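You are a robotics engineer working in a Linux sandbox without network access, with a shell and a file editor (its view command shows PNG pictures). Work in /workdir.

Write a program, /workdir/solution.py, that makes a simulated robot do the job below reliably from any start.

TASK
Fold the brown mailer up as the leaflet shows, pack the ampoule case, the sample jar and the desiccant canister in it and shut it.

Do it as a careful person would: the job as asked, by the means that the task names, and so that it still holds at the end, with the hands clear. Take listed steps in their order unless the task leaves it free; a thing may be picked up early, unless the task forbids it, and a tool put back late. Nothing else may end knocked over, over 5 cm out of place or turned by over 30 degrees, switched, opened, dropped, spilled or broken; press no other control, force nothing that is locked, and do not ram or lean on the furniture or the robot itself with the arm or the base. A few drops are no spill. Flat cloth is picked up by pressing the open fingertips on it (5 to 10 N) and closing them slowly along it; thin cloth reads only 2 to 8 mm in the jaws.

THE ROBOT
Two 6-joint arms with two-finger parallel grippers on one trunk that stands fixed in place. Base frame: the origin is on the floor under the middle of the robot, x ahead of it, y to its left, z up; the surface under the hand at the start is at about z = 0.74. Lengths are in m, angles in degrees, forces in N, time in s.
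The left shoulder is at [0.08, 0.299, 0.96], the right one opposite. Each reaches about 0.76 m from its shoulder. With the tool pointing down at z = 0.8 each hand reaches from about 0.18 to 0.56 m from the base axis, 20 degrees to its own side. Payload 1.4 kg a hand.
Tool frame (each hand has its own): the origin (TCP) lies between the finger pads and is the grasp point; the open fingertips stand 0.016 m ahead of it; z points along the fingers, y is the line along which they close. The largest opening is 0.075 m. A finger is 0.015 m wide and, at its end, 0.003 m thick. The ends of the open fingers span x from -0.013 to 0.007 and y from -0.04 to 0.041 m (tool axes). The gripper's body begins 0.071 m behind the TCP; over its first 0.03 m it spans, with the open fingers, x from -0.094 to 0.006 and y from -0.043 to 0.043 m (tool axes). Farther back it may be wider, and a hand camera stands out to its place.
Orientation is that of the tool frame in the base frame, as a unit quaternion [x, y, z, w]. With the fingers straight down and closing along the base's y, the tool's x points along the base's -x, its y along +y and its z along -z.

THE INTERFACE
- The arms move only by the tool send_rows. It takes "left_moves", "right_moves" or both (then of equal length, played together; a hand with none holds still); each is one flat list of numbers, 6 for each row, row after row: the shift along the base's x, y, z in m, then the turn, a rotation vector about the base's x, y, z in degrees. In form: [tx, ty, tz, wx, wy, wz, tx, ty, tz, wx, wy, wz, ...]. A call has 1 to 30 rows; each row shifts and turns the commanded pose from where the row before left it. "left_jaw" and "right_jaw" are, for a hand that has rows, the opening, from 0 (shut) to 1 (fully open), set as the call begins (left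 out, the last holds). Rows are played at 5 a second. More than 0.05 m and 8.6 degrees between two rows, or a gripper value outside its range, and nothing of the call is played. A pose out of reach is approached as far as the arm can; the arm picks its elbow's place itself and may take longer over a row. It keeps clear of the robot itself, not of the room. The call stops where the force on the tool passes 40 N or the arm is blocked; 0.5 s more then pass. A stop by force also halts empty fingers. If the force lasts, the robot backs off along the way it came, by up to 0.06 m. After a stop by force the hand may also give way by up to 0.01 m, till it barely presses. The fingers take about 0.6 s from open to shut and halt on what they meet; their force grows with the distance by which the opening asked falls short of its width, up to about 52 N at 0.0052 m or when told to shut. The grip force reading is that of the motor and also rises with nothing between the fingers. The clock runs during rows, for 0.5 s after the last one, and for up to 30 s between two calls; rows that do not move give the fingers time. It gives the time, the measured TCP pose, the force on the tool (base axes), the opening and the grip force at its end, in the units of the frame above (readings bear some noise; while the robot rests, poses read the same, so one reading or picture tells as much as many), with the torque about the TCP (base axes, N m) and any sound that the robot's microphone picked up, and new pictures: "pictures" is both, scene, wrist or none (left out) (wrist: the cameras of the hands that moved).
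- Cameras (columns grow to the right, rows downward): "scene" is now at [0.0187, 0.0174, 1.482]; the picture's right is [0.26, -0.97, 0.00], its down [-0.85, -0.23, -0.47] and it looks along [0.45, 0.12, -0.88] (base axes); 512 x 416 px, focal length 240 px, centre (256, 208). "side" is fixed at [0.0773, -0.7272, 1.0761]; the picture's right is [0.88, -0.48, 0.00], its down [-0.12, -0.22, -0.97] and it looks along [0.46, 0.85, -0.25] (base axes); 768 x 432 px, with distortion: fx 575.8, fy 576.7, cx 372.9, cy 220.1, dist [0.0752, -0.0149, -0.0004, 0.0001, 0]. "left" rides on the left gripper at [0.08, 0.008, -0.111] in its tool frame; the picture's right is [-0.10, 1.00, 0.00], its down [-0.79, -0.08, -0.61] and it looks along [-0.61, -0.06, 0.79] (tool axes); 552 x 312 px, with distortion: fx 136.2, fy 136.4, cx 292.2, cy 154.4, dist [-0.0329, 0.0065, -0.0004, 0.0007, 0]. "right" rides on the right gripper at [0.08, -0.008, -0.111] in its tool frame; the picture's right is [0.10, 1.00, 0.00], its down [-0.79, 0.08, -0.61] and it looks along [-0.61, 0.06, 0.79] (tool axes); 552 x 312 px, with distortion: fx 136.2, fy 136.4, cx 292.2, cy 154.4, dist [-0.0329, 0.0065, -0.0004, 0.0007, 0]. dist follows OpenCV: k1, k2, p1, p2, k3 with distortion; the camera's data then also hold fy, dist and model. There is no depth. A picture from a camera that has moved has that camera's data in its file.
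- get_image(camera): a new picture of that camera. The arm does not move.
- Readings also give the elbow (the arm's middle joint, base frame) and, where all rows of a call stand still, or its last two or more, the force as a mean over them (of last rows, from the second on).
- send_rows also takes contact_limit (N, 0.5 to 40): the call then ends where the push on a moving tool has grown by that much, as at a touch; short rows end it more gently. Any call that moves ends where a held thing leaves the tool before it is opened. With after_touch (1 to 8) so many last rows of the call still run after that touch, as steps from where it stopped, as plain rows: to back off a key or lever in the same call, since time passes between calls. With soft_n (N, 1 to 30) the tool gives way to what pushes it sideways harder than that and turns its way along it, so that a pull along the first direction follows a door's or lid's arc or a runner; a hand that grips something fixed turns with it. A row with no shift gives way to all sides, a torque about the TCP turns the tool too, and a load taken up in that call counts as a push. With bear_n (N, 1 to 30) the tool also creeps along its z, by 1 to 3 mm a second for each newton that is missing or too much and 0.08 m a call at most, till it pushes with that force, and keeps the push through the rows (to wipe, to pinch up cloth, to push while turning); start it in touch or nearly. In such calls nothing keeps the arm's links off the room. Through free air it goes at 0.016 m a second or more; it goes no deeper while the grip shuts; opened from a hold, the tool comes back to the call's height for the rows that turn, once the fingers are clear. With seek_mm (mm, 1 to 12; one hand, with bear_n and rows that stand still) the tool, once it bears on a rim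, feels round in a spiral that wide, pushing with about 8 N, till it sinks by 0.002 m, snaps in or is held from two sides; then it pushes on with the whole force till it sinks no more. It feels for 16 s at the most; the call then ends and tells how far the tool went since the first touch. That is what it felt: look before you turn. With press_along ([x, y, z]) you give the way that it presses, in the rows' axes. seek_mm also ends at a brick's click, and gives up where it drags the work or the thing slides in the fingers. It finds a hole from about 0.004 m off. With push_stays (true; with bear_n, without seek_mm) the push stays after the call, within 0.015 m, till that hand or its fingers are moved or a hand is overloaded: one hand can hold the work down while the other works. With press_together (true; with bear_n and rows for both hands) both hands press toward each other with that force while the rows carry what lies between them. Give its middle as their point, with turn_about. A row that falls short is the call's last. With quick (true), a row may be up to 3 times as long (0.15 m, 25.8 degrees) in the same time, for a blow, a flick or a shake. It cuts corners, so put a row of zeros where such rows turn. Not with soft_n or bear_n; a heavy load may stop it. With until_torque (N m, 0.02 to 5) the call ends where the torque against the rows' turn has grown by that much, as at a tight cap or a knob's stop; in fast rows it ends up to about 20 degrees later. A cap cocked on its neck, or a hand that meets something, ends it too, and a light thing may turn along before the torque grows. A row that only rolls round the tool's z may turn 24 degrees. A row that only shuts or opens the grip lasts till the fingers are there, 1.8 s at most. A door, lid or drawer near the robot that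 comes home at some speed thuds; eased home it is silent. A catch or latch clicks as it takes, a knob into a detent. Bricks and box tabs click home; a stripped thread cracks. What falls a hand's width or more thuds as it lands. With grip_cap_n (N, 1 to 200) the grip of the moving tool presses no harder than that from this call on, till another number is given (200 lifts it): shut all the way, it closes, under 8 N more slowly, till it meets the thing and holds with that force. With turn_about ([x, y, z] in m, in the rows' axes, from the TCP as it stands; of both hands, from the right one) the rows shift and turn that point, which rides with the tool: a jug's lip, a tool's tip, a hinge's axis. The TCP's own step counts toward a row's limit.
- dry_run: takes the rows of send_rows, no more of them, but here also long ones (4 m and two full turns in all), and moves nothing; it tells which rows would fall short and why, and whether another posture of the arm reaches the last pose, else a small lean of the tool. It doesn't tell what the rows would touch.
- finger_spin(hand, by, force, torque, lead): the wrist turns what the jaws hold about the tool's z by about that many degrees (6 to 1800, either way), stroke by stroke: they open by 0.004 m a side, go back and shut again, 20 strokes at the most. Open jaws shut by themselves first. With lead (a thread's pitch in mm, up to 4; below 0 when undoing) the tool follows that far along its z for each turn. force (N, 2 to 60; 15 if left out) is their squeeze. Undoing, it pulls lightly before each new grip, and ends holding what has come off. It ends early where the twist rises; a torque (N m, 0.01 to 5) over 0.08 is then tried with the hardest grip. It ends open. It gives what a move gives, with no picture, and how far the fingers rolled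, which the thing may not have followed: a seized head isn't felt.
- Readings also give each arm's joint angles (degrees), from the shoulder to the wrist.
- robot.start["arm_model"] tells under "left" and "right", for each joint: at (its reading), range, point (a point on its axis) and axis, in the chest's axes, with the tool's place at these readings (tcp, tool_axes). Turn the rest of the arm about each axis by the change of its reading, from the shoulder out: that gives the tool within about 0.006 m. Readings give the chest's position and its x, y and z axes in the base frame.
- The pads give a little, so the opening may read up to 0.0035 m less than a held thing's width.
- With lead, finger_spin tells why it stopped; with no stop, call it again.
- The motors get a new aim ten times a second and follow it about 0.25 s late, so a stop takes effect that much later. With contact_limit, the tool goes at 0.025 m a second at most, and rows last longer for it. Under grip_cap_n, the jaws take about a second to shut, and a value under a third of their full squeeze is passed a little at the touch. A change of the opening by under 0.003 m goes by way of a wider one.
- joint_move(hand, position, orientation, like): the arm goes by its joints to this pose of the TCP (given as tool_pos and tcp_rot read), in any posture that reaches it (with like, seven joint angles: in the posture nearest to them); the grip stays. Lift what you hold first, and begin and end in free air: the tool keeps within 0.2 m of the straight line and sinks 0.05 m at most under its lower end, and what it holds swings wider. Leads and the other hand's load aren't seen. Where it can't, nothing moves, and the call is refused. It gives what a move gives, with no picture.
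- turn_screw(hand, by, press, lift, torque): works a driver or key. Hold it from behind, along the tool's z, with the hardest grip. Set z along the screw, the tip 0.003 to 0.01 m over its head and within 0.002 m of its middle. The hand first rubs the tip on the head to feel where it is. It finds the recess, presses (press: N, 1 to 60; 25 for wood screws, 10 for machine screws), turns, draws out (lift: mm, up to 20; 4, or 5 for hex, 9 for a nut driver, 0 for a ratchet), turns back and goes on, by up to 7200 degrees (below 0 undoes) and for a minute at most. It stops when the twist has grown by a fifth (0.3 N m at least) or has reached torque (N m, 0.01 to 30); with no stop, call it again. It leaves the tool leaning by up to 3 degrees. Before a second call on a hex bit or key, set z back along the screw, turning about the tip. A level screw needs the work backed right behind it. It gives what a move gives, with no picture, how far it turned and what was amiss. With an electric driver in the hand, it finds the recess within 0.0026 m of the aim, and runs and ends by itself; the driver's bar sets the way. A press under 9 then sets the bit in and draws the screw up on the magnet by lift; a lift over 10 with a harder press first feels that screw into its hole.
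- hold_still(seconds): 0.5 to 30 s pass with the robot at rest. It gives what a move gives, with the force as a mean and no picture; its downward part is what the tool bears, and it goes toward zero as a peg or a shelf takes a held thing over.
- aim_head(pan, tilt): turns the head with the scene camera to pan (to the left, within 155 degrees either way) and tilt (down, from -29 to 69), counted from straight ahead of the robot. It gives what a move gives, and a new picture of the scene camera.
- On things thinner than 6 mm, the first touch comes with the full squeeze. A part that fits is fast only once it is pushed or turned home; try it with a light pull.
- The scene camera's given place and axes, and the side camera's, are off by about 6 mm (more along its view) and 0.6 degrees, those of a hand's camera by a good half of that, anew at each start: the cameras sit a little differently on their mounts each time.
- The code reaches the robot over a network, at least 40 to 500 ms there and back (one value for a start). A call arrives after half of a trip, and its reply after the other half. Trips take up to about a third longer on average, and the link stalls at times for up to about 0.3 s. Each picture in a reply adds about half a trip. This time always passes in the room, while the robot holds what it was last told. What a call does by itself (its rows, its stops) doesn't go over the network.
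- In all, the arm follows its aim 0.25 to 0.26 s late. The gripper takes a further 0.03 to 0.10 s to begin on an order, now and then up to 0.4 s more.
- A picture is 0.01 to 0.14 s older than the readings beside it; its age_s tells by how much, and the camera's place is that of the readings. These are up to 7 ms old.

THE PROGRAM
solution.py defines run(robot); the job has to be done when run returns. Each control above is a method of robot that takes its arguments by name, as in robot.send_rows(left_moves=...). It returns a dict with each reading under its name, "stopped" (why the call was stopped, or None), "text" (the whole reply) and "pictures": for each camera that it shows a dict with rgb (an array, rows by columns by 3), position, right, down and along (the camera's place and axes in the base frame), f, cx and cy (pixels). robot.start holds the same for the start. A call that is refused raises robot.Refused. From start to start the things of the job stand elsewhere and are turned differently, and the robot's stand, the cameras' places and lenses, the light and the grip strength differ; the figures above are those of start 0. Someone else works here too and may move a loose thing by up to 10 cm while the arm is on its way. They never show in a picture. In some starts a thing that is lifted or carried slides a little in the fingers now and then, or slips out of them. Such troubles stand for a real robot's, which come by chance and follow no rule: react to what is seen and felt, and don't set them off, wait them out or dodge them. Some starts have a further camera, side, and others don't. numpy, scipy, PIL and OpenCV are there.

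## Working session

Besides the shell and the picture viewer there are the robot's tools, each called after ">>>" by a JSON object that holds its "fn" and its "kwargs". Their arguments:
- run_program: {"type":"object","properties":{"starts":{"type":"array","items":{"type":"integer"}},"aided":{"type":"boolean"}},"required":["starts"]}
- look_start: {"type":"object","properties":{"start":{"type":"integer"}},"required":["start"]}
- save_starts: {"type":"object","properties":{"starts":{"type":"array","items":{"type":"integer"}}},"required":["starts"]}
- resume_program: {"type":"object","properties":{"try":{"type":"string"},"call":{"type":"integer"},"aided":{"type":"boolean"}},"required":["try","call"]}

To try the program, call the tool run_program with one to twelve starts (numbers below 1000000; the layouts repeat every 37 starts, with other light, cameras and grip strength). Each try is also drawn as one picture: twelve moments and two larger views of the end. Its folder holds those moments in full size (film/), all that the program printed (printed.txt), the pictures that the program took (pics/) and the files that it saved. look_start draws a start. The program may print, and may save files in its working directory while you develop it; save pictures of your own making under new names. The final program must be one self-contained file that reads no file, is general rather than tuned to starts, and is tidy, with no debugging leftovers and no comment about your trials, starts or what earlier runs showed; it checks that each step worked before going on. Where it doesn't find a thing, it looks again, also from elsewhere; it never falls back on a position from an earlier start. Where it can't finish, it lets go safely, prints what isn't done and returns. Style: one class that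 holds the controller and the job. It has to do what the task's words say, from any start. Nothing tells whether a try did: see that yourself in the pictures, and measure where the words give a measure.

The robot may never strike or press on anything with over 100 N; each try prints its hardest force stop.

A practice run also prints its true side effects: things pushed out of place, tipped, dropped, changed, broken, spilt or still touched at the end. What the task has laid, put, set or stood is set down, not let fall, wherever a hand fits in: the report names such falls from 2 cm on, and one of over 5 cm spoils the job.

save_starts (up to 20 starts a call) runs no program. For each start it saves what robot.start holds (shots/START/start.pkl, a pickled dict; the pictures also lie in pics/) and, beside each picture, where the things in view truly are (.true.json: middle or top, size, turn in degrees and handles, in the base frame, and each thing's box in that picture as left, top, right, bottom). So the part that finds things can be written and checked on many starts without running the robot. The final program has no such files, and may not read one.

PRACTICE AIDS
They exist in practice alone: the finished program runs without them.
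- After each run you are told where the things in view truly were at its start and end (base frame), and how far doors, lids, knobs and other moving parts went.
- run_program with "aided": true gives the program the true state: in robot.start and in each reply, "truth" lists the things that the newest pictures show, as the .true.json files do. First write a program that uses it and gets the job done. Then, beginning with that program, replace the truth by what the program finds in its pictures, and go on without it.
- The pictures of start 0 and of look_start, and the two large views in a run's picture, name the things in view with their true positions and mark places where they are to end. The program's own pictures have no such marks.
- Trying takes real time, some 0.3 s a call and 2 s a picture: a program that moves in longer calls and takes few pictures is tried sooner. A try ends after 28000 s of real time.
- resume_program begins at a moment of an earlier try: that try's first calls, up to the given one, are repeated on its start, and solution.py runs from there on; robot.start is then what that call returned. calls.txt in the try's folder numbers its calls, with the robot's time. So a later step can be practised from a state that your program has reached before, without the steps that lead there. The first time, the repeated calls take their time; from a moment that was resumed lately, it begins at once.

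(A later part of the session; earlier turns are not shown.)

```bash
cd /workdir; cat p6.py
```

```text
    # ------------------------------------------------------------ the front and back walls
    # For these the mailer lies across: the right hand works from the lid's side, the left from the front wall's.

    def lift_end(self):
        """Lift the lid's end by friction on its edge, so far that it stays up and a finger fits under it."""
        hinge, radius, upright = hinge_at((LINE, 115.2, 0), (0, 1, 0)), 155.8, leaning(0)

        def edge(out, up, inward=0, down=0):
            return apply(hinge, (radius + out, up, 0)), upright, (0, -inward, -down)

        for _ in range(5):
            self.go('right', [edge(7, 14), edge(6, 4), edge(6, 0, 0, 1.5), edge(2, 0, 0, 1.5), edge(-1, 0, 2, 2),
                              edge(-1, 0, 9, 2)], 10, jaw=0, braced=True)
            self.go('right', [edge(-1, 1, 9)] + [around(hinge, a, radius - 1, upright, 0, min(a / 14, 1.2), 9)
                                                 for a in (6, 15, 28, 40, 50)], braced=True)
            x, y, _ = self.where('right', hinge)
            angle, reached = atand(y, x), np.hypot(x, y)
            if abs(reached - radius) < 12:
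                down = ((1, reached, 4.5), (0.7, radius - 1, 4.5), (0.4, radius - 1, 3), (0.3, radius + 2, 0))
                self.go('right', [around(hinge, angle * t, r, upright, grip=grip) for t, r, grip in down] + [edge(12, 25)],
                        braced=True)
                return
            self.go('right', [around(hinge, angle, radius + 13, upright), edge(12, 30)], braced=True)
        raise RuntimeError('the fingers slip off the end of the lid')

    def under_lid(self, holding_spot, holding_lean, force):
        """Hold the mailer down at a spot, and bring a finger under the lid's end."""
        flat = apply(self.frame('tuck'), (0, 268, 0))[2] < 16
        self.fly({'left': self.at(*on_line(holding_spot, 75, holding_lean))[0],
                  'right': self.at(*on_line(285, 50, 0 if flat else 55))[0]}, 90, jaw=0)
        self.press('left', (LINE, holding_spot, CARD), leaning(holding_lean), force)
        if flat:
            self.lift_end()
        self.go('right', [on_line(v, z, 55) for v, z in ((283, 15), (272, 7), (250, 8))], 15)

    def crease_front(self):
        """Break the front crease by swinging all else up about it."""
        self.under_lid(-72, -25, 20)
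        hinge = hinge_at((LINE, -54, 1.5), (0, 1, 0))
        up = ((6, 301), (15, 294), (25, 284), (35, 277), (45, 273), (55, 270), (66, 268), (75, 268))
        down = ((55, 272), (40, 280), (26, 292), (16, 305), (10, 340))
        self.go('right', [around(hinge, a, r, leaning(55), 4, 0.7) for a, r in up])
        self.go('right', [around(hinge, a, r, leaning(55), 4) for a, r in down], 45)
        self.release(['left'])
        self.expect({'front': 16, 'lid': 14})

    def overfold(self, hand, wall, angle, v, matrix):
        """Fold a wall in until its ears give way, so that it springs back no farther than upright."""
        self.bend(hand, wall, angle, 130, (LINE, v), matrix)
        spot = (LINE, v + 2 * np.sign(v))
        self.go(hand, [self.behind(wall, 140, spot, matrix, 10)], 15, braced=True)
        for force in (22, 24, 26, 28) if wall == 'front' else (26, 27, 28, 29):
            self.go(hand, [self.behind(wall, 147, spot, matrix, force)], 15, braced=True)
            self.wait(8)
            if self.felt(hand, wall, 147) > 158:
                break
        self.wait(5)
        spot = (LINE, 100 * np.sign(v))
        self.go(hand, [self.behind(wall, a, spot, matrix, max(a - 85, 0) / 12) for a in (130, 110, 90, 72)], braced=True)
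        self.expect({wall: 92, f'left {wall} ear': -44, f'right {wall} ear': -44})

    def fold_front(self):
        self.fly({'right': self.at(*on_line(50, 70, 45))[0], 'left': self.at(*on_line(-130, 40, -52))[0]}, 90, jaw=0)
        self.press('right', (LINE, 16, CARD), leaning(45), 18)
        self.go('left', [on_line(-122, 14, -52), on_line(-112, 6, -52),
                         around(hinge_at((LINE, -54, 1.5), (0, -1, 0)), 18, 46, leaning(-52), 4)], 15)
        self.overfold('left', 'front', 15, -103, leaning(-52))
        self.go('left', [on_line(-85, 80, -52)])
        self.release(['right'])

    def fold_back(self):
        if self.crease('back') < 28:
            self.under_lid(-22, -3, 15)
            hinge = hinge_at((LINE, 112, 1.5), (0, 1, 0))
            self.go('right', [around(hinge, a, 140, leaning(55), 4, 1) for a in (10, 25, 45, 65, 85, 100)], 40)
            self.go('right', [around(hinge, a, 134, leaning(55), 4) for a in (80, 60, 42, 26)])
        else:
            self.fly({'left': self.at(*on_line(-22, 75, -3))[0], 'right': self.at(*on_line(285, 50, 55))[0]}, 90, jaw=0)
            self.press('left', (LINE, -22, CARD), leaning(-3), 15)
        hinge = hinge_at((LINE, 54, 1.5), (0, 1, 0))
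        self.go('right', [on_line(v, z, 55) for v, z in ((200, 25), (150, 12), (122, 9))]
                + [around(hinge, a, r, leaning(55), 0, 3, 3) for a, r in ((9, 62), (18, 59), (27, 56))], braced=True)
        self.overfold('right', 'back', 25, 106, leaning(55))
        self.go('right', [on_line(v, z, 55) for v, z in ((110, 25), (250, 30), (290, 60))])
        self.release(['left'], 80)
        self.expect({'lid': -46})

    def expect(self, creases):
        for name, angle in creases.items():
            self.assume(name, angle, 4)

    def look(self, *guesses):
        self.stand_by()
        self.inspect(*guesses)

    def raise_walls(self):
        def look_at(wall, flat, others):
            ears = [f'{hand} {wall} ear' for hand in HANDS]
            self.look({wall: (45, 105), **dict.fromkeys(ears, (-60, 5)), **others},
                      {wall: (0, 45), **dict.fromkeys(ears, (-5, 5)), **others, **flat})

        self.until('the front wall', lambda: self.crease('front') > 82,
                   lambda: self.fold_front() if self.crease('front') > 9 else self.crease_front(),
                   lambda: look_at('front', {}, {'lid': (-5, 45), 'back': (-5, 20)}), 6)
        self.until('the back wall', lambda: self.crease('back') > 82, self.fold_back,
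                   lambda: look_at('back', {'lid': (-5, 45)}, {'lid': (-70, 45), 'tuck': (-15, 20), 'front': (70, 100)}))

    def carry(self):
        """Hold the mailer by its front wall and take it toward where it lies straight, as far as one grasp allows."""
        box, end, options = self.box(), on_table(self.straight), []
        path = [blend(box, end, t) for t in np.linspace(0, 1, 11)]
        for hand in HANDS:
            for u, heading, pitch in [(u, h, p) for p in (0, 25) for u in (35, -35, 62, -62) for h in (0, 180)]:
                grasp = pose(apply(self.frame('front'), (u, -90, 1.5)),
                             rot((90 - self.crease('front'), 0, 0)) @ attitude(heading, pitch))
                good = [self.reaches(hand, frame @ grasp) and self.reaches(hand, frame @ grasp @ pose((0, 0, -50)), 20)
                        for frame in path]
                options.append(((good + [False]).index(False), SIDE[hand] * box[1, 1] < 0.5, -len(options), hand, grasp))
        count, _, _, hand, grasp = max(options)
        if count < 2:
            raise RuntimeError('the front wall is out of reach')
        self.park([OTHER[hand]])
        self.hop(hand, *way(grasp @ pose((0, 0, -45)))[:2], 90, jaw=30)
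        self.go(hand, [way(grasp)], 15)
        self.pinch([hand])
        held = inv(self.tip(hand)) @ box
        self.move({hand: [(frame @ grasp, FREE) for frame in path[1:count]]}, 20)
        self.assume_at(self.tip(hand) @ held)
        self.grip([hand], 30)
        self.release([hand], 45)

    def pinch(self, hands):
        """Shut the jaws on one thickness of card."""
        self.grip(hands, 0)
        if not all(1 < self.gap(hand) < 5 for hand in hands):
            raise RuntimeError('the fingers did not meet the card')

    def is_at(self, goal, shift, turn):
        return norm(self.x[BOX][:2] - goal[:2]) < shift and abs(wrap(self.x[BOX][2] - goal[2])) < turn

    def straighten(self, shift=12, turn=4):
        """Carry the mailer to where it lies straight, unless it is that near already."""
        self.until('turning the mailer', lambda: self.is_at(self.straight, shift, turn), self.carry, self.look, 4)

    # ------------------------------------------------------------ the ears and the sides
    # From here on the lid points away from the robot, and each hand works on its own side, where u has the sign s.

    def hold_floor(self, hand, v=0, force=15):
        """Hold the floor down for the other hand; moving toward the front wall, the fingers stand it upright."""
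        u, matrix = -42 * SIDE[hand], attitude(90, 22, -15 * SIDE[hand])
        self.hop(hand, (u, 0, 70), matrix, 100, jaw=0)
        self.go(hand, [((u, v / 6, 14), matrix), ((u, v, 13), matrix)], 20)
        self.go(hand, [((u, v, 6), matrix), ((u, v, 6), matrix, (0, 0, -force))], 10)

    def leave_floor(self, hand):
        tip = inv(self.box()) @ self.aim[hand][0]
        middle = pose((tip[0, 3], -4, 20), tip[:3, :3])
        self.go(hand, [way(tip), way(shifted(tip, (0, 0, 8))), way(middle), way(shifted(middle, (0, 0, 75)))])

    def fold_ear(self, hand, wall):
        """Push an ear right round against its wall, so that it springs back to about square."""
        s, name = -SIDE[hand], f'{hand} {wall} ear'
        angle, spot = self.crease(name), (123 * s, 79 if wall == 'back' else -79)
        if wall == 'front':
            matrix = attitude(90 + 20 * s, 25, 6 * s)
            start = self.behind(name, min(angle, 0) - 25, spot, matrix)[0]
            self.hop(hand, start + (0, -10, 60), matrix, 80, jaw=0)
            self.go(hand, [(start, matrix)], 20)
            angle = self.bend(hand, name, min(angle, 0), 20, spot, matrix, 33)
            matrix = attitude(90 + 35 * s, 25, 30 * s)
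        else:
            angle, matrix = 0, attitude(90, 25, 52 * s)
            self.hop(hand, (175 * s, 0, 60), matrix, 60, jaw=0)
            self.go(hand, [((165 * s, 112, 45), matrix)])
            self.go(hand, [((140 * s, 112, 24), matrix), ((116 * s, 112, 18), matrix), ((118 * s, 85, 20), matrix, (0, -1, 0)),
                           self.behind(name, 0, spot, matrix, 1.5)], 20)
        angle = self.bend(hand, name, angle, 165, spot, matrix, 40)
        self.wait(5)
        back = [self.behind(name, a, spot, matrix, max(a - 90, 0) / 35) for a in (130, 105, 80, 65)]
        self.go(hand, back, 15)
        self.go(hand, [(back[-1][0] + (40 * s, 0, 20), matrix)], 25)
        self.expect({name: 0.58 * angle})

    def open_ears(self, hand):
        return [wall for wall in WALLS if self.crease(f'{hand} {wall} ear') < 76]

    def fold_ears(self, hand):
        self.hold_floor(OTHER[hand], -29, 17)
        for wall in self.open_ears(hand):
            self.fold_ear(hand, wall)
        self.leave_floor(OTHER[hand])

    def ear_grasp(self, hand, wall, angle):
        """The grasp that holds an ear square to its wall, and the wall at that angle."""
        s, t, name = -SIDE[hand], 1 if wall == 'back' else -1, f'{hand} {wall} ear'
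        point = apply(self.frame(name, {wall: angle, name: 90}), (s * (118 + 2 * t), 82 * t, 1.5))
        return pose(point, rot((t * (angle - 90), 0, 0)) @ attitude(90, 28 if wall == 'back' else 15))

    def square_ear(self, hand, wall):
        """Take hold of an ear, and by it set its wall upright."""
        grasp = self.ear_grasp(hand, wall, self.crease(wall))
        self.hop(hand, grasp[:3, 3] + (0, 0, 48), grasp[:3, :3], 78, jaw=34)
        self.go(hand, [way(grasp)], 15)
        self.pinch([hand])
        self.go(hand, [way(self.ear_grasp(hand, wall, 93), (0, 0, -2))], 10, rest=3)
        self.go(hand, [way(self.ear_grasp(hand, wall, 90))], 10)
        self.expect({wall: 90, f'{hand} {wall} ear': 90})

    def leave_ear(self, hand):
        self.grip([hand], 24)
        self.release([hand], 50)

    def crease_side(self, hand):
        """Square a side's ears, then break its crease by tipping the mailer over it."""
        s = -SIDE[hand]
        self.hold_floor(OTHER[hand])
        self.square_ear(hand, 'front')
        self.leave_ear(hand)
        self.square_ear(hand, 'back')
        self.leave_floor(OTHER[hand])
        if self.crease(hand + ' outer') < 14:
            self.park([OTHER[hand]])
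            for wall_angle, tilts, rest in ((93, (14, 28, 42, 55), 8), (90, (42, 28, 14, 0), 0)):
                grasp = self.ear_grasp(hand, 'back', wall_angle)
                self.go(hand, [way(about(np.array([93.3 * s, 0, 1.5]), (0, s * a, 0)) @ grasp, (0, 0, -1.5)) for a in tilts],
                        20, rest=rest)
            self.expect({hand + ' outer': 26})
        self.leave_ear(hand)

    def straddle(self, hand, outer, rim, inner, lean, gap=None, reach=40, push=2.8, hug=0):
        """A waypoint with the upper fingertip on the inner wall, and the gap that lays the lower one on the outer."""
        s, angles = -SIDE[hand], {hand + ' outer': outer, hand + ' rim': rim, hand + ' inner': inner}
        inside, outside = self.frame(hand + ' inner', angles), self.frame(hand + ' outer', angles)
        upper, line = apply(inside, (s * (158 + reach), 0, 0)), np.array([-s * cosd(lean), 0, sind(lean)])
        gap = gap or apply(inv(outside), upper)[2] / (line @ outside[:3, 2])
        return (upper - line * gap / 2, attitude(90, 15, s * lean), push * inside[:3, 2] + hug * outside[:3, 2]), gap

    def roll_side(self, hand):
        """Raise a side, roll its inner wall over the ears and lock the tabs."""
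        s, angle = -SIDE[hand], self.crease(hand + ' outer')
        hinge, matrix = hinge_at((93.3 * s, 0, 1.5), (s, 0, 0)), attitude(90, 15, 35 * s)
        self.hold_floor(OTHER[hand])
        if self.crease(hand + ' rim') + self.crease(hand + ' inner') < 40:
            start = around(hinge, min(angle, 40) - 12, 112, matrix, 4)
            self.hop(hand, start[0] + (24 * s, 0, 25), matrix, 85, jaw=0)
            rising = ((min(angle, 40), 108), (45, 104), (65, 101), (80, 98), (88, 96))
            self.go(hand, [(start[0] + (24 * s, 0, 0), matrix), start]
                    + [around(hinge, a, r, matrix, 4, 1.3) for a, r in rising], 25, braced=True)
            for gap in (19, 38, 56):
                self.go(hand, [self.straddle(hand, 88, 4, 2, 38, gap + 6 * (gap < 50), 32, 1.5)[0]], 15, jaw=gap, braced=True)
            stages = ((20, 42, 36, 0), (35, 42, 39, 0), (50, 42, 42, 0), (66, 34, 43, 1), (82, 24, 44, 2))
            self.go(hand, [self.straddle(hand, 90, rim, 12, lean, 56.5, reach, hug=hug)[0] for rim, lean, reach, hug in stages],
                    15, braced=True)
        else:
            matrix, half = attitude(90, 15, 42 * s), 37.5 * np.array([-s * cosd(42), 0, sind(42)])
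            lower = [around(hinge, a, r, matrix, push=push) for a, r, push in
                     ((angle - 14, 80, 0), (angle - 6, 60, 0), ((angle + 90) / 2, 46, 2), (90, 34, 3))]
            self.hop(hand, lower[0][0] + half + (10 * s, 0, 25), matrix, 110, jaw=75)
            self.go(hand, [(point + half, matrix, force) for point, _, force in lower], 15, braced=True)
            self.go(hand, [self.straddle(hand, 90, 82, 12, 24, 56, 44, hug=2)[0]], 10, jaw=56, braced=True)
        for inner, lean in ((28, 15), (48, 8)):
            waypoint, gap = self.straddle(hand, 90, 96, inner, lean, reach=47, push=3, hug=2)
            self.go(hand, [waypoint], 10, jaw=gap, braced=True)
        self.squeeze_side(hand)
        self.release([hand], 70)
        self.leave_floor(OTHER[hand])

    def squeeze_side(self, hand):
        """Squeeze the double wall and draw it down, so that its tabs find their slots."""
        s = -SIDE[hand]

        def astride(gap, z, outward=0, down=0):
            return (s * (94.8 - gap / 2), 0, z), attitude(90, 12), (s * outward, 0, -down)

        self.go(hand, [astride(36, 13, -2, 2), astride(26, 10, 0, 2)], 8, jaw=36, braced=True)
        self.grip([hand], 0, 8, grip_cap_n=26)
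        self.go(hand, [astride(10, 10), astride(10, 10), astride(10, 4, 5, 8), astride(10, 4, 5, 18)], 8, rest=3, grip_cap_n=9)
        self.go(hand, [astride(10, self.where(hand)[2])], 8)
        self.grip([hand], 30, grip_cap_n=200)
        self.expect({hand + ' outer': 90, hand + ' rim': 86, hand + ' inner': 94})
        self.expect({f'{hand} {wall} ear': 90 for wall in WALLS})

    def lock_side(self, hand):
        """Roll a side over unless it stays so already, and press on its rim; both tabs have to be heard to click."""
        s, clicks = -SIDE[hand], self.clicks
        if not (self.locked or self.walls_upright()):
            return self.crease_side(OTHER[hand])
        if self.crease(hand + ' outer') < 80 or hand in self.pressed:
            self.roll_side(hand)
        matrix = attitude(90 + 45 * s, 12)
        self.hop(hand, (90 * s, 0, 88), matrix, 88, jaw=0)
        self.press(hand, (90 * s, 0, 61.5), matrix, 22)
        self.release([hand])
        self.pressed.add(hand)
        if self.clicks - clicks >= 2:
            self.locked.add(hand)

    def walls_upright(self):
        return min(map(self.crease, WALLS)) > 84

    def look_at_side(self, hand):
        outer, rim, inner = (f'{hand} {part}' for part in ('outer', 'rim', 'inner'))
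        walls = {} if self.locked else dict.fromkeys(WALLS, (60, 91))
        self.look({outer: (85, 90), rim: (84, 88), inner: (92, 96), **walls},
                  {outer: (25, 80), rim: (40, 60), inner: (20, 90), **walls},
                  {outer: (15, 60), rim: (0, 30), inner: (0, 10), **walls})
        if self.crease(outer) < 80:
            self.locked.discard(hand)

    def close_sides(self):
        def look_at_ears(hand):
            self.look({**{f'{hand} {wall} ear': (-60, 100) for wall in WALLS}, **dict.fromkeys(WALLS, (55, 93)), 'lid': (-70, -20)})

        for hand in HANDS[::-1]:
            self.until(f'the {hand} ears', lambda: not self.open_ears(hand), lambda: self.fold_ears(hand),
                       lambda: look_at_ears(hand))
        for hand in HANDS[::-1]:
            self.straighten(20, 8)
            self.until(f'the {hand} side', lambda: self.crease(hand + ' outer') > 14, lambda: self.crease_side(hand),
                       lambda: self.look({hand + ' outer': (0, 40), **dict.fromkeys(WALLS, (55, 91))}))
        for hand in HANDS[::-1]:
            self.straighten(20, 8)
            self.until(f'locking the {hand} side', lambda: hand in self.locked, lambda: self.lock_side(hand),
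                       lambda: self.look_at_side(hand), 4)

    # ------------------------------------------------------------ the lid

    def wing_grasp(self, hand, angle, out=22):
        s, name = -SIDE[hand], hand + ' wing'
        return self.frame(name, {name: angle}) @ pose((s * (82 + out), 176.2, 1.5), np.array([[0, 0, -s], [-1, 0, 0], [0, s, 0]]))

    def crease_wings(self):
        """Take both wings and turn each in beyond square, while the other hand steadies the lid."""
        inward = self.frame('lid')[:3, 2]

        def beside(hand, out):
            return self.wing_grasp(hand, 0, out)[:3, 3] - 3 * inward, self.wing_grasp(hand, 24)[:3, :3]

        self.fly({h: self.at(*beside(h, 72))[0] for h in HANDS}, 130, jaw=44)
        self.both(lambda h: [beside(h, 24)], 15)
        self.both(lambda h: [way(self.wing_grasp(h, 24))], 4, jaw=0, rest=2)
        for right, left in (((24, 110), (24, 50)), ((110, 50), (50, 110)), ((50, 55), (110, 55))):
            self.both(lambda h: [way(self.wing_grasp(h, a)) for a in np.linspace(*(left if h == 'left' else right), 5)[1:]],
                      rest=8 * (max(right[1], left[1]) > 90))
        self.grip(HANDS, 30, 2)
        self.both(lambda h: [way(self.wing_grasp(h, 55, 65))])
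        self.expect({h + ' wing': 55 for h in HANDS})

    def pinch_wings(self):
        """Squeeze both wings flat against the lid, so that they spring back to about square."""
        def astride(hand, angle, gap, push=0, away=0):
            s, name = -SIDE[hand], hand + ' wing'
            point = apply(self.frame(name, {name: angle}), (s * 116, 176, 0)) - self.frame(name, {name: 20})[:3, 2] * gap / 2
            return point + (s * away, 0, 0), self.wing_grasp(hand, 20)[:3, :3], (-s * push, 0, 0)

        self.fly({h: self.at(*astride(h, 50, 52, away=45))[0] for h in HANDS}, 100, jaw=52)
        self.both(lambda h: [astride(h, a, 52, push) for a, push in ((50, 0), (70, 2), (90, 3), (115, 4), (142, 5))], 12, rest=1)
        self.both(lambda h: [astride(h, 156, 32, 4)], 6, jaw=32)
        self.grip(HANDS, 0, 15, grip_cap_n=15)
        self.both(lambda h: [astride(h, 125, 47)], 6, jaw=47, grip_cap_n=200)
        self.both(lambda h: [astride(h, 100, 47), astride(h, 90, 47, away=45)], 15)
        self.expect({h + ' wing': 98 for h in HANDS})

    def fold_wings(self):
        def least():
            return min(self.crease(h + ' wing') for h in HANDS)

        self.until('the wings', lambda: least() > 86, lambda: self.pinch_wings() if least() > 35 else self.crease_wings(),
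                   lambda: self.look({'left wing': (0, 125), 'right wing': (0, 125), 'lid': (-70, -15)}), 5)

    def hold_rim(self):
        """The left hand holds the mailer down by its left side, if it does not already."""
        if not self.aim['left'][1].any():
            matrix = attitude(90, 10, -24)
            self.hop('left', (-90, -10, 90), matrix, 110, jaw=0)
            self.press('left', (-90, -10, 61.5), matrix, 27)

    def lower_lid(self):
        """Push the lid shut once, its tuck still straight, so that it stays leaning over the mailer."""
        def behind(angle, push=0):
            return self.behind('tuck', angle, (58, 238), attitude(90, 10, np.interp(angle, (-10, 70), (75, 35))), push, 'lid')

        self.hold_rim()
        angle = self.crease('lid')
        point, matrix, _ = behind(angle - 8)
        self.hop('right', point + (45, 0, 0), matrix, 130, jaw=0)
        self.go('right', [(point, matrix)], 20)
        self.go('right', [behind(a, np.interp(a, (angle, 40, 88), (0.5, 1.5, 2))) for a in np.linspace(angle, 88, 8)], 18,
                braced=True, rest=10)
        self.go('right', [behind(70, 0.5), behind(50), behind(30), (behind(30)[0] + (50, 0, 10), behind(30)[1])], 20)
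        self.expect({'lid': 50})

    def fold_tuck(self):
        """Take the tuck and fold it down, raising the lid as it goes."""
        def grasp(lid, tuck, out=28):
            return way(self.frame('tuck', {'lid': lid, 'tuck': tuck})
                       @ pose((28, 216.8 + out, 1.5), rot((0, 0, -38)) @ np.array([[1, 0, 0], [0, 0, -1], [0, 1, 0]])))

        self.hold_rim()
        start = np.array([self.crease('lid'), self.crease('tuck')])
        self.hop('right', *grasp(*start, 75)[:2], 170, jaw=50)
        self.go('right', [grasp(*start)], 15)
        self.pinch(['right'])
        self.go('right', [grasp(*angles) for angles in np.linspace(start, (-20, 104), 8)[1:]], 15, braced=True, rest=5)
        self.go('right', [grasp(*angles) for angles in np.linspace((-20, 104), (10, 56), 5)[1:]], 15, braced=True)
        self.grip(['right'], 50, 2)
        self.go('right', [grasp(14, 54, 75)])
        self.expect({'back': 84, 'lid': 20, 'tuck': 51})

    def tuck_in(self):
        """Push the tuck against the wings with one fingertip, and lead its end in behind the front wall."""
        def on_tuck(lid, tuck, extra=None, down=0):
            flap, cover = (self.frame(name, {'lid': lid, 'tuck': tuck}) for name in ('tuck', 'lid'))
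            point, lean = apply(flap, (10, 246.8, 0)), rot((np.interp(lid, (40, 75), (8, 30)), 0, 0))
            to_hinge = apply(cover, (10, 112.2, 1.5)) - point
            to_hinge /= norm(to_hinge)
            push = 0 if extra is None else 6 * ramp(tuck, 50, 100) / (to_hinge @ flap[:3, 2]) + extra
            return point + lean[:, 1] * 35, lean @ attitude(180, 32), push * to_hinge + down * cover[:3, 2]

        self.hold_rim()
        lid, tuck = self.crease('lid'), self.crease('tuck')
        point, matrix, _ = on_tuck(lid, tuck)
        self.hop('right', point + (0, 0, 14), matrix, 185, jaw=70)
        self.go('right', [(point, matrix)] + [on_tuck(a, b, 0.5) for a, b in
                                              np.linspace((lid, tuck), (max(lid, 40), 112), 5)[1:]], 8, braced=True)
        self.go('right', [on_tuck(46, 116, 2, 0.5), on_tuck(56, 116, 2, 1)], 8, braced=True)
        self.go('right', [on_tuck(66, 116, 2, 1.5)], 8, braced=True)
        self.go('right', [on_tuck(75, 114, 0, 2)], 8, braced=True, rest=2)
        point, matrix, _ = on_tuck(75, 104)
        self.go('right', [(point + (0, -4, 2), matrix), (point + (0, -8, 70), matrix)], 20)
        self.expect({'lid': 72, 'tuck': 100})

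    def press_lid(self):
        """With the tuck in the mailer, press the lid right down."""
        matrix = attitude(135, 25)
        spot = (20, 196)
        self.hop('right', self.behind('lid', self.crease('lid') - 15, spot, matrix)[0], matrix, 130, jaw=0)
        self.go('right', [self.behind('lid', a, spot, matrix, push) for a, push in ((72, 1), (80, 3), (90, 4), (96, 6))],
                8, braced=True, rest=15)
        self.release(['right'], 70)
        self.expect({'back': 86, 'lid': 96, 'tuck': 82})

    def shut_lid(self):
        def step():
            if self.crease('tuck') > 35:
                self.tuck_in()
            elif self.crease('lid') > 10:
                self.fold_tuck()
            else:
                self.lower_lid()

        def check():
            if self.crease('lid') > 80:
                self.release(['left'])
            self.stand_by([h for h in HANDS if not self.aim[h][1].any()], 190)
            self.inspect({'lid': (-70, 80), 'tuck': (-10, 30)}, {'lid': (-10, 80), 'tuck': (30, 100)},
                         {'lid': (80, 96), 'tuck': (80, 92)})

        self.until('shutting the lid', lambda: self.crease('lid') > 86,
                   step, check, 7)

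    # ------------------------------------------------------------ the job

    def stages(self):
        return [('finding the things', self.survey),
                ('clearing the bench', self.clear_bench),
                ('laying out the blank', self.lay_out),
                ('raising the front and back walls', self.raise_walls),
                ('turning the mailer', self.straighten),
                ('folding in the ears and locking the sides', self.close_sides),
                ('packing the things', self.pack),
                ('folding the wings', self.fold_wings),
                ('shutting the lid', self.shut_lid)]

    def work(self):
        stages = self.stages()
        try:
            while stages:
                stages[0][1]()
                stages.pop(0)
            print('The mailer is folded, packed and shut.')
        except (RuntimeError, self.robot.Refused) as trouble:
            print(f'Gave up: {trouble}. Not done: {", ".join(name for name, _ in stages)}.')
        try:
            if stages:
                self.let_go()
            self.park(HANDS)
        except (RuntimeError, self.robot.Refused) as trouble:
            print(f'The hands could not be taken clear: {trouble}.')


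def run(robot):
    Packer(robot).work()
```

```bash
cd /workdir; cat p4.py
```

```text
    # ------------------------------------------------------------ moving

    def restart(self, hand):
        """Take the hand's present place as the one it was sent to."""
        self.sent[hand] = self.read(hand)
        self.angles[hand], self.slack[hand] = inverse(hand, self.sent[hand])[0], np.zeros(6)
        self.aim[hand] = (self.tip(hand), FREE)

    def at(self, point, matrix, force=FREE):
        """A waypoint given in the mailer's frame: fingertips there, pushing with that force."""
        box = self.box()
        return box @ pose(point, matrix), box[:3, :3] @ force

    def command(self, hand, tip, force):
        """The pose to send so that the soft, sticky joints bring the fingertips there and push with that force."""
        angles = self.motor_angles(hand, tip)[0]
        levers = self.levers(hand, angles)
        give = (1 + FLEX) * levers @ force / STIFFNESS
        angles = angles + give / max(norm(np.radians(give) @ levers) / MOST_GIVE, 1)
        self.slack[hand] = np.clip(self.slack[hand] + 3 * (angles - self.angles[hand]), -FRICTION, FRICTION)
        self.angles[hand] = angles
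        return forward(hand, np.clip(angles + self.slack[hand], LOWEST + 1, HIGHEST - 1))[0]

    def route(self, hand, waypoints, step):
        """The waypoints with enough others between them for one row each."""
        path, (a, pull) = [], self.aim[hand]
        for b, push in waypoints:
            count = int(max(norm(b[:3, 3] - a[:3, 3]) / step, norm(rotvec(b @ inv(a))) / 6.5, norm(push - pull) / 5) + 0.99)
            path += [(blend(a, b, t), pull + t * (push - pull)) for t in np.linspace(0, 1, max(count, 1) + 1)[1:]]
            a, pull = b, push
        return path

    def plan_rows(self, routes, rest, braced):
        """The rows for these routes, each with the number of its waypoint; a braced hand pushes against the other."""
        rows = []
        for i in range(max(map(len, routes.values())) + rest):
            goals = {}
            for hand, route in routes.items():
                self.aim[hand] = route[min(i, len(route) - 1)]
                goals[hand] = self.command(hand, *self.aim[hand])
                if braced:
                    tip, press = self.aim[OTHER[hand]]
                    goals[OTHER[hand]] = self.command(OTHER[hand], tip, press - self.aim[hand][1] * (0.5, 0.5, 0))
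            steps = {h: np.r_[(goal - self.sent[h])[:3, 3] / 1000, rotvec(goal @ inv(self.sent[h]))]
                     for h, goal in goals.items()}
            parts = 1 + int(max(max(norm(s[:3]) / 0.049, norm(s[3:]) / 8.5) for s in steps.values()))
            rows += parts * [(i, {h: s / parts for h, s in steps.items()})]
            self.sent.update(goals)
        return rows

    def send(self, rows, jaws, **options):
        """Play some rows; gives why they were stopped, or None."""
        self.jaw.update(jaws)
        options.update({h + '_moves': [float(v) for row in rows for v in row[h]] for h in rows[0]})
        options.update({h + '_jaw': float(np.clip(gap / 75, 0, 1)) for h, gap in jaws.items()})
        self.now = self.robot.send_rows(**options)
        self.clicks += (self.now.get('heard') or '').count('click')
        if self.now['stopped']:
            self.adrift.update(HANDS)
            for hand in HANDS:
                self.restart(hand)
        for hand, shift, turn in re.findall(r'(left|right) hand out of reach.*?short by ([\d.]+) m and ([\d.]+)', self.now['text']):
            self.adrift.add(hand)
            if float(shift) > 0.012 or float(turn) > 5:
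                self.restart(hand)
                raise RuntimeError(f'the {hand} hand fell short of its aim')
        return self.now['stopped']

    def move(self, paths, step=35, jaws=(), rest=0, braced=False, pictures='none', again=2, **options):
        """Take one or both hands through their waypoints; a stop that leaves the work undisturbed is got over."""
        routes = {hand: self.route(hand, waypoints, step) for hand, waypoints in paths.items()}
        rows = self.plan_rows(routes, rest, braced)
        holding = {h: [aim] for h, aim in self.aim.items() if h not in paths and aim[1].any()}
        for first in range(0, len(rows), 30):
            reason = self.send([row for _, row in rows[first:first + 30]], dict(jaws),
                               pictures=pictures if first + 30 >= len(rows) else 'none', **options)
            if not reason:
                continue
            row = re.search(r'row (\d+)', reason)
            done = rows[min(first + int(row[1]) - 1, len(rows) - 1)][0] if row else 0
            remainder = {h: route[min(done, len(route) - 1):] for h, route in routes.items()}
            behind = max(norm((aims[0][0] - self.tip(h))[:3, 3]) for h, aims in {**remainder, **holding}.items())
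            if not (again and row) or behind > 15 + step or 'blocked' in reason:
                raise RuntimeError(reason)
            if holding:
                self.move(holding, again=0)
            return self.move(remainder, step, jaws, rest, braced, pictures, again - 1, **options)

    def go(self, hand, waypoints, step=35, jaw=None, **options):
        """Take one hand through waypoints that are given in the mailer's frame."""
        self.move({hand: [self.at(*w) for w in waypoints]}, step, {} if jaw is None else {hand: jaw}, **options)

    def both(self, waypoints, step=20, jaw=None, **options):
        """Take both hands through waypoints; these come from a function of the hand."""
        self.move({h: [self.at(*w) for w in waypoints(h)] for h in HANDS}, step,
                  {} if jaw is None else dict.fromkeys(HANDS, jaw), **options)

    def grip(self, hands, gap, rows=3, **options):
        """Work the jaws with the arms at rest."""
        reason = self.send([dict.fromkeys(hands, np.zeros(6))] * rows, dict.fromkeys(hands, gap), **options)
        if reason:
            raise RuntimeError(reason)

    def wait(self, seconds):
        self.now = self.robot.hold_still(seconds=seconds)

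    def reaches(self, hand, tip, spare=12):
        """Whether the arm can take that pose and keep clear of its own plate."""
        angles, reach = self.motor_angles(hand, tip)
        if reach < spare or (angles < LOWEST + 5).any() or (angles > HIGHEST - 5).any():
            return False
        spheres = arm_spheres(hand, angles, 40)[:-6]
        return (norm((abs(spheres[:, :3] - PLATE_MIDDLE) - PLATE_HALF).clip(0), axis=1) - spheres[:, 3]).min() > 12

    def crossing(self, hand, start, end):
        """Poses from one to another, the wrist turning as its joints can."""
        a, b = self.motor_angles(hand, start)[0], self.motor_angles(hand, end)[0]
        count = int(max(abs(b - a).max() / 25, norm((end - start)[:3, 3]) / 40)) + 2
        return [start] + [pose(blend(start, end, t)[:3, 3], self.tool(hand, a + t * (b - a), self.x)[:3, :3])
                          for t in np.linspace(0, 1, count)[1:-1]] + [end]

    def flight(self, hand, tip, lowest):
        """Waypoints up, over and down, as high as it takes to keep clear of the card."""
        here, card = self.aim[hand][0], self.card()
        for height in TABLE + np.arange(lowest, 240, 25):
            path = self.crossing(hand, *(shifted(f, (0, 0, max(height - f[2, 3], 0))) for f in (here, tip)))
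            room = [apart(self.spheres(hand, frame, self.jaw[hand]), card) if len(card) else np.inf for frame in path]
            if min(room) >= min(15, room[0] - 3, room[-1] - 3):
                break
        rises, sinks = int(height > here[2, 3] + 1), int(height > tip[2, 3] + 1)
        return [(frame, FREE) for frame in path[:1] * 2 * rises + path[1:-1] + path[-1:] * 2 * sinks + [tip]]

    def fly(self, tips, height, jaw=None, **options):
        """Take hands to poses in the base frame, crossing at that height at least."""
        self.move({h: self.flight(h, tip, height) for h, tip in tips.items()}, 42,
                  {} if jaw is None else dict.fromkeys(tips, jaw), **options)

    def hop(self, hand, point, matrix, height, jaw=None, **options):
        self.fly({hand: self.at(point, matrix)[0]}, height, jaw, **options)

    def press(self, hand, spot, matrix, force):
        """Come down on a spot with shut fingers, and keep pushing."""
        point = np.add(spot, (0, 0, 3 * abs(matrix[2, 1]) + 7 * abs(matrix[2, 0])))
        self.go(hand, [(point + (0, 0, z), matrix) for z in (25, 7, 0)] + [(point, matrix, (0, 0, -force))], 25, jaw=0)

    def release(self, hands, distance=30):
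        """Stop pushing, and draw back: upright hands straight up, leaning ones along their fingers."""
        paths = {}
        for hand in hands:
            tip = self.aim[hand][0]
            back = np.array([0, 0, 1]) if tip[2, 2] < -0.8 else -tip[:3, 2]
            paths[hand] = [(tip, FREE), (shifted(tip, distance * back), FREE)]
        self.move(paths)

    def let_go(self):
        """After a setback: take the load off, open what grips and draw the low hands back."""
        self.move({h: [(self.tip(h), FREE)] for h in HANDS})
        for hand in HANDS:
            gripping = self.gap(hand) > self.jaw[hand] + 1
            self.grip([hand], self.gap(hand) + 16 * gripping, grip_cap_n=200)
        low = [hand for hand in HANDS if self.tip(hand)[2, 3] < TABLE + 190]
        if low:
            self.release(low, 45)

    def settle(self, hands):
        """In free air, make sure of the commands of hands that were stopped or fell short."""
        for hand in self.adrift.intersection(hands):
            self.restart(hand)
            self.now = self.robot.joint_move(hand=hand, position=self.now[hand + '_tool_pos'],
                                             orientation=self.now[hand + '_tcp_rot'], like=self.now[hand + '_joint angles'])
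            self.adrift.remove(hand)

    def park(self, hands, **options):
        """Take hands out of the way, and out of the head camera's view."""
        self.fly({h: pose((330, 292 * SIDE[h], TABLE + 320), attitude(0, 28)) for h in hands}, 190, **options)
        self.settle(hands)

    def stand_by(self, hands=HANDS, height=130):
        """Take hands beside the mailer, where their cameras see it."""
        box = self.box()
        x, y = np.clip(box[:2, 3], (350, -40), (450, 130))
        self.fly({h: pose((x, y + SIDE[h] * (170 + 120 * max(SIDE[h] * box[1, 1], 0)), TABLE + height),
                          attitude(-60 * SIDE[h], 10)) for h in hands}, 110, pictures='both')
        self.settle(hands)

    def until(self, what, done, step, check, tries=3):
        """Repeat a step until a check shows that it has worked."""
        for _ in range(tries):
            if done():
                return
            try:
                step()
                check()
            except RuntimeError as setback:
                print(f'Setback with {what}: {setback}')
                self.let_go()
                check()
        if not done():
            raise RuntimeError(f'could not manage {what}')

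    # ------------------------------------------------------------ feeling and bending panels

    def frame(self, name, changes=()):
        """A panel's frame in the mailer's, with some creases at other angles than now."""
        changes = dict(changes)
        return panel_frames(np.eye(4), [changes.get(n, self.crease(n)) for n in INDEX])[NAMES.index(name)]

    @staticmethod
    def standoff(name, spot, matrix):
        """How far behind a spot of a panel the tips of shut fingers are when the fingers touch it."""
        outline = SHUT @ matrix.T
        over = panel_at(outline + (*spot[:2], 0)) == NAMES.index(name)
        over[:4] = True
        return outline[over, 2].max()

    def behind(self, name, angle, spot, matrix, push=0, crease=None):
        """A waypoint with the shut fingers at a spot of a panel's outside, when its crease, or another, is at that angle."""
        frame = self.frame(name, {crease or name: angle})
        return apply(frame, (*spot, -self.standoff(name, spot, frame[:3, :3].T @ matrix))), matrix, push * frame[:3, 2]

    def felt(self, hand, name, angle):
        """The angle, near the given one, at which a panel lies against the fingers."""
        for _ in range(4):
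            tip = inv(self.box() @ self.frame(name, {name: angle})) @ self.tip(hand)
            angle += atand(tip[2, 3] + self.standoff(name, tip[:2, 3], tip[:3, :3]), radius_of(name, tip[:2, 3]))
        return angle

    def bend(self, hand, name, angle, goal, spot, matrix, stride=25):
        """Push a panel round its crease in strides, each with the force that the last one showed to be needed."""
        needed, extra = SPRING * LENGTH[name] / radius_of(name, spot), 0
        for _ in range(int((goal - angle) / stride) + 5):
            aim = min(angle + stride, goal + 2)
            self.go(hand, [self.behind(name, a, spot, matrix, needed + extra) for a in np.linspace(angle, aim, 4)[1:]],
                    15, braced=True)
            angle = self.felt(hand, name, aim)
            extra = np.clip(self.effort(hand) @ self.frame(name, {name: angle})[:3, 2] - needed, -1.5, 12)
            if angle > goal - 3:
                break
        return angle
```

```bash
cd /workdir; cat p0.py
```

```text
"""Fold a roll-end mailer, pack it and shut it.  Lengths are in mm, angles in degrees, forces in N."""
import itertools
import re

import cv2
import numpy as np
from scipy.ndimage import map_coordinates
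from scipy.spatial.distance import cdist
from scipy.spatial.transform import Rotation

inv, norm = np.linalg.inv, np.linalg.norm
TABLE = 740.0
FREE = np.zeros(3)                                            # no force

# ---------------------------------------------------------------- geometry


def rot(vector):
    return cv2.Rodrigues(np.radians(np.asarray(vector, float)))[0]


def rotvec(matrix):
    return Rotation.from_matrix(matrix[:3, :3]).as_rotvec(degrees=True)


def pose(position=(0, 0, 0), matrix=np.eye(3)):
    out = np.eye(4)
    out[:3, :3], out[:3, 3] = matrix, position
    return out


def nudge(six):
    return pose(six[:3], rot(six[3:]))


def about(point, vector):
    matrix = rot(vector)
    return pose(point - matrix @ point, matrix)


def apply(frame, points):
    return np.asarray(points, float) @ frame[:3, :3].T + frame[:3, 3]


def shifted(frame, shift):
    return pose(frame[:3, 3] + shift, frame[:3, :3])


def on_table(place):
    """The frame at (x, y, yaw)."""
    return pose((place[0], place[1], TABLE), rot((0, 0, place[2])))


def way(frame, force=(0, 0, 0)):
    """A frame as a waypoint."""
    return frame[:3, 3], frame[:3, :3], force


def blend(a, b, t):
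    return pose(a[:3, 3] + t * (b[:3, 3] - a[:3, 3]), rot(t * rotvec(b @ inv(a))) @ a[:3, :3])


def wrap(angle):
    return (angle + 180) % 360 - 180


def cosd(angle):
    return np.cos(np.radians(angle))


def sind(angle):
    return np.sin(np.radians(angle))


def atand(y, x):
    return np.degrees(np.arctan2(y, x))


def ramp(value, low, high):
    return np.clip((value - low) / (high - low), 0, 1)


def attitude(heading, pitch=0, lean=0):
    """Hand whose camera looks along heading; pitch swings its tip ahead, lean swings it to the left."""
    return rot((0, 0, heading)) @ rot((lean, 0, 0)) @ rot((0, 180 - pitch, 0))


def project(picture, points):
    """Pixels of points given in the camera's frame."""
    depth = np.maximum(points[..., 2], 1e-3)
    a, b = points[..., 0] / depth, points[..., 1] / depth
    if 'dist' in picture:
        k1, k2, p1, p2, k3 = picture['dist']
        r = np.minimum(a * a + b * b, 8)
        s = 1 + r * (k1 + r * (k2 + r * k3))
        a, b = a * s + 2 * p1 * a * b + p2 * (r + 2 * a * a), b * s + p1 * (r + 2 * b * b) + 2 * p2 * a * b
    return np.stack([picture['f'] * a + picture['cx'], picture.get('fy', picture['f']) * b + picture['cy']], -1)


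def sample(image, pixels, outside=np.nan):
    return map_coordinates(image, [pixels[..., 1], pixels[..., 0]], order=1, cval=outside)


# ---------------------------------------------------------------- the arms

HANDS = ('left', 'right')
SIDE, OTHER = {'left': 1, 'right': -1}, {'left': 'right', 'right': 'left'}
TIP = pose((1, -0.7, 16))                                     # middle of the fingertips in the tool frame
UPPER, FORE, FORE_BEND = 264.0, np.hypot(245, 60), atand(60, 245)
STIFFNESS = np.radians([80, 70, 80, 16, 16, 10]) * 1000       # N mm per degree
FRICTION = np.array([0.3, 0.72, 0.52, 0.48, 0.52, 0.45])      # degrees by which each joint trails
FLEX = 0.09                                                   # give of the links, as a share of the joints'
MOST_GIVE = 140                                               # a hand that trails by more counts as blocked
LOWEST, HIGHEST = np.array([-148, -88, 2, -88, 2, -118]), np.array([173, 118, 175, 88, 178, 118])
# A finger's outline as its camera sees it: height along the tool, thickness, slanted edge.
FINGER = np.array([[12, 6, 0, -6, -12, -20, -28, -36, -44],
                   [3.22, 4.19, 5.25, 6.31, 7.55, 10.74, 14.08, 17.43, 20.77],
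                   [-7.28, -12.69, -17.86, -21.71, -25.56, -30.65, -35.86, -41.87, -47.39]]).T
# Points on the outline of the shut fingers, from their tips.
SHUT = np.array([(x, s * np.interp(-z, -FINGER[:, 0], FINGER[:, 1]), z - 16) for z in range(16, -45, -2) for s in (1, -1)
                 for x in (5, np.interp(-z, -FINGER[:, 0], FINGER[:, 2]) - 1)])


def forward(hand, angles):
    """Tool pose, and a point on and the direction of each joint's axis."""
    s = SIDE[hand]
    points = np.array([[60, 300 * s, 920], [80, 300 * s, 960], [80, 300 * s, 1224], [325, 300 * s, 1284],
                       [399, 300 * s, 1284], [399, 300 * s, 1284]], float)
    axes = np.array([[0, 0, -s], [0, 1, 0], [0, 1, 0], [0, 1, 0], [0, 0, s], [-s, 0, 0]], float)
    frame = np.eye(4)
    for i, angle in enumerate(angles - np.array([0, 0, 90, 0, 90, 0])):
        step = about(points[i], axes[i] * angle)
        points[i], axes[i] = apply(frame, points[i]), frame[:3, :3] @ axes[i]
        frame = frame @ step
    return frame @ pose((565.4, 300 * s, 1240), rot((0, 90, 0))), points, axes


def inverse(hand, tool):
    """Joint angles for a tool pose, and how much reach is left."""
    s, x, z = SIDE[hand], tool[:3, 0], tool[:3, 2]
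    wrist = tool[:3, 3] - 166.4 * z - 44 * x - (60, 300 * s, 960)
    azimuth = atand(wrist[1], wrist[0])
    out, across = np.array([cosd(azimuth), sind(azimuth), 0]), np.array([-sind(azimuth), cosd(azimuth), 0])
    link = z - across * (z @ across)
    link /= norm(link)
    down = np.cross(across, link)
    r, h = (wrist - 74 * link) @ out - 20, (wrist - 74 * link)[2]
    span = min(np.hypot(r, h), UPPER + FORE - 4)
    rise = atand(h, r) + np.degrees(np.arccos(np.clip((UPPER ** 2 + span ** 2 - FORE ** 2) / (2 * UPPER * span), -1, 1)))
    q2 = 90 - rise
    q3 = 90 + FORE_BEND - q2 - atand(h - UPPER * sind(rise), r - UPPER * cosd(rise))
    q4 = wrap(90 - atand(link[2], link @ out) - q2 - q3)
    q5 = 90 + s * np.degrees(np.arcsin(z @ across))
    q6 = -s * atand(np.cross(down, x) @ z, down @ x)
    return np.array([-s * azimuth, q2, q3, q4, q5, q6]), UPPER + FORE - np.hypot(r, h)


def arm_spheres(hand, angles, gap=0):
    """Centres and radii of spheres that cover the hand and the arm."""
    def chain(a, b, count):
        return list(np.linspace(a, b, count))

    tool, joints, axes = forward(hand, angles)
    parts = chain((-44, 0, -112, 35), (-44, 0, -200, 35), 4) + chain((0, 0, -125, 10), (60, 8 * SIDE[hand], -122, 10), 4)
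    for s in (1, -1):
        parts += chain((0, s * (gap / 2 + 1), 10, 7), (-22, s * (gap / 2 + 8), -52, 24), 5)
        parts += chain((-14, 26 * s, -88, 22), (-76, 26 * s, -88, 22), 3)
    parts = np.array(parts + [(88, 8 * SIDE[hand], -121, 20)])
    parts[:, :3] = apply(tool, parts[:, :3])
    links = ([joints[4] + 52 * SIDE[hand] * axes[4]] + chain(joints[4], joints[3], 3) + chain(joints[3], joints[2], 6)
             + chain(joints[2], joints[1], 6))
    return np.vstack([parts, np.c_[links, [40] * len(links)]])


def stretch(hand, places):
    """How far places lie from the upright axis of an arm's shoulder."""
    return np.hypot(places[..., 0] - 60, places[..., 1] - 300 * SIDE[hand])


def bearing(hand, place):
    return atand(place[1] - 300 * SIDE[hand], place[0] - 60)


def apart(a, b):
    """The room between two sets of spheres."""
    return (cdist(a[:, :3], b[:, :3]) - a[:, 3:] - b[:, 3]).min()


# The plate on which the arms stand.
PLATE_MIDDLE, PLATE_HALF = np.array([45, 0, 817]), np.array([122, 425, 30])

# ---------------------------------------------------------------- the mailer
# Its frame: origin under the middle of the floor, u along its length, v toward the lid, z up.

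CARD = 3.0
MIDDLE = np.array([0, 55, 0])                                 # of the flat blank
SPOTS = [(0, -80), (0, 245)] + [(s * u, v) for s in (1, -1) for u, v in   # where it may be pressed
                                ((185, 0), (122, 0), (70, -80), (55, 20), (112, 80), (50, 140), (100, 175), (50, 238))]
WALLS = ('front', 'back')
LINE = 30                                                     # the u at which the front and back walls are worked
SPRING = 1.15                                                 # N mm that each mm of a crease bears


def make_panels():
    """name: (parent, point on its crease, crease direction, anticlockwise outline) in the flat blank."""
    def both(half):
        return half + [(-u, v) for u, v in half[::-1] if u]

    panels = {'floor': (None, None, None, both([(93.3, -54), (93.3, 54)])),
              'front': ('floor', (0, -54), (-1, 0), both([(0, -101.5), (7, -104.4), (10, -111.3), (90, -111.3), (90, -54)])),
              'back': ('floor', (0, 54), (1, 0), both([(90, 54), (90, 112.2)])),
              'lid': ('back', (0, 112.2), (1, 0), both([(82, 112.2), (82, 216.8)])),
              'tuck': ('lid', (0, 216.8), (1, 0), both([(77, 216.8), (77, 250), (72, 262.5), (59, 268)]))}
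    ear = [(90, 56.5), (135, 57), (138, 60), (138, 94), (118, 108.5), (90, 109.5)]
    wing = [(82, 113), (96, 118), (110, 130), (121, 146), (130, 165), (130, 193), (82, 209)]
    inner = [(158, -51), (213.5, -48.5), (213.5, -38), (216.5, -36), (216.5, -20), (213.5, -18)]
    for hand, s in (('left', -1), ('right', 1)):
        for name, parent, outline in (
                ('front ear', 'front', [(u, -v) for u, v in ear[:1] + ear[:0:-1]]), ('back ear', 'back', ear),
                ('wing', 'lid', wing), ('outer', 'floor', [(93.3, -56), (151.3, -54.5), (151.3, 54.5), (93.3, 56)]),
                ('rim', hand + ' outer', [(151.3, -51.5), (158, -51), (158, 51), (151.3, 51.5)]),
                ('inner', hand + ' rim', inner + [(u, -v) for u, v in inner[::-1]])):
            panels[hand + ' ' + name] = (parent, (s * outline[0][0], 0), (0, -s), [(s * u, v) for u, v in outline[::s]])
    return panels


PANELS = make_panels()
NAMES = list(PANELS)


def radius_of(name, points):
    """How far points of the flat blank lie from a panel's crease."""
    _, point, (a, b), _ = PANELS[name]
    return (np.asarray(points) - point) @ (-b, a)


LENGTH = {name: np.ptp(np.array(outline)[abs(radius_of(name, outline)) < 0.1] @ axis)
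          for name, (parent, _, axis, outline) in PANELS.items() if parent}


def make_blank():
    """A map of which panel lies where, points along the panels' edges, and which creases carry which panel."""
    chart = np.full((800, 900), -1, np.int16)
    edges, carried = [], np.eye(len(NAMES), dtype=bool)
    for k, (parent, _, _, outline) in enumerate(PANELS.values()):
        outline = np.array(outline, float)
        cv2.fillPoly(chart, [np.round((outline + (225, 120)) * 2).astype(np.int32)], k)
        if parent:
            carried[k] |= carried[NAMES.index(parent)]
        for a, b in zip(outline, np.roll(outline, -1, 0)):
            length = norm(b - a)
            along = (b - a) / length
            edges += [[k, *(a + t * along), along[1], -along[0]]
                      for t in np.linspace(2.5, length - 2.5, max(int(length / 5), 1)) if length > 6]
    return chart, np.array(edges), carried


CHART, EDGES, CARRIED = make_blank()
CORNERS = np.array([(u, v, CARD / 2, 1) for _, _, _, outline in PANELS.values() for u, v in outline])
CORNER_PANEL = np.array([k for k, (_, _, _, outline) in enumerate(PANELS.values()) for _ in outline])


def panel_frames(box, angles):
    """Where each panel's part of the flat blank has gone."""
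    frames = [box]
    for (parent, point, axis, _), angle in zip(list(PANELS.values())[1:], angles):
        frames.append(frames[NAMES.index(parent)] @ about(np.r_[point, CARD / 2], np.r_[axis, 0] * angle))
    return np.array(frames)


def panel_at(points):
    """The number of the panel at each of these points of the flat blank, or -1."""
    cell = np.clip(np.round((points[..., :2] + (225, 120)) * 2), 0, (899, 799)).astype(int)
    return CHART[cell[..., 1], cell[..., 0]]


def hinge_at(point, outward, rising=(0, 0, 1)):
    """A frame on a crease: x runs out along the unfolded panel, y the way it is folded."""
    return pose(point, np.array([outward, rising, np.cross(outward, rising)], float).T)


def around(hinge, angle, radius, matrix, back=0, push=0, grip=0):
    """A waypoint behind a panel at that angle, pushing it on, and toward its crease with grip."""
    frame = hinge @ pose(matrix=rot((0, 0, angle)))
    return apply(frame, (radius, -back, 0)), matrix, frame[:3, :3] @ (-grip, push, 0)


def leaning(lean):
    """A hand beside the mailer that lies across; its fingers lean toward the front wall."""
    return attitude(180, 0, lean)


def on_line(v, z, lean):
    return (LINE, v, z), leaning(lean)


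def first_hit(frames, eye, points):
    """For rays from the eye through points: where they first meet card, as a share of the way to the point."""
    best = np.full(len(points), np.inf)
    for k, frame in enumerate(inv(frames)):
        a, ray = apply(frame, eye), (points - eye) @ frame[:3, :3].T
        t = (CARD / 2 - a[2]) / np.where(abs(ray[:, 2]) < 1e-6, 1e-6, ray[:, 2])
        best = np.where((panel_at(a + t[:, None] * ray) == k) & (t > 0), np.minimum(best, t), best)
    return best
```

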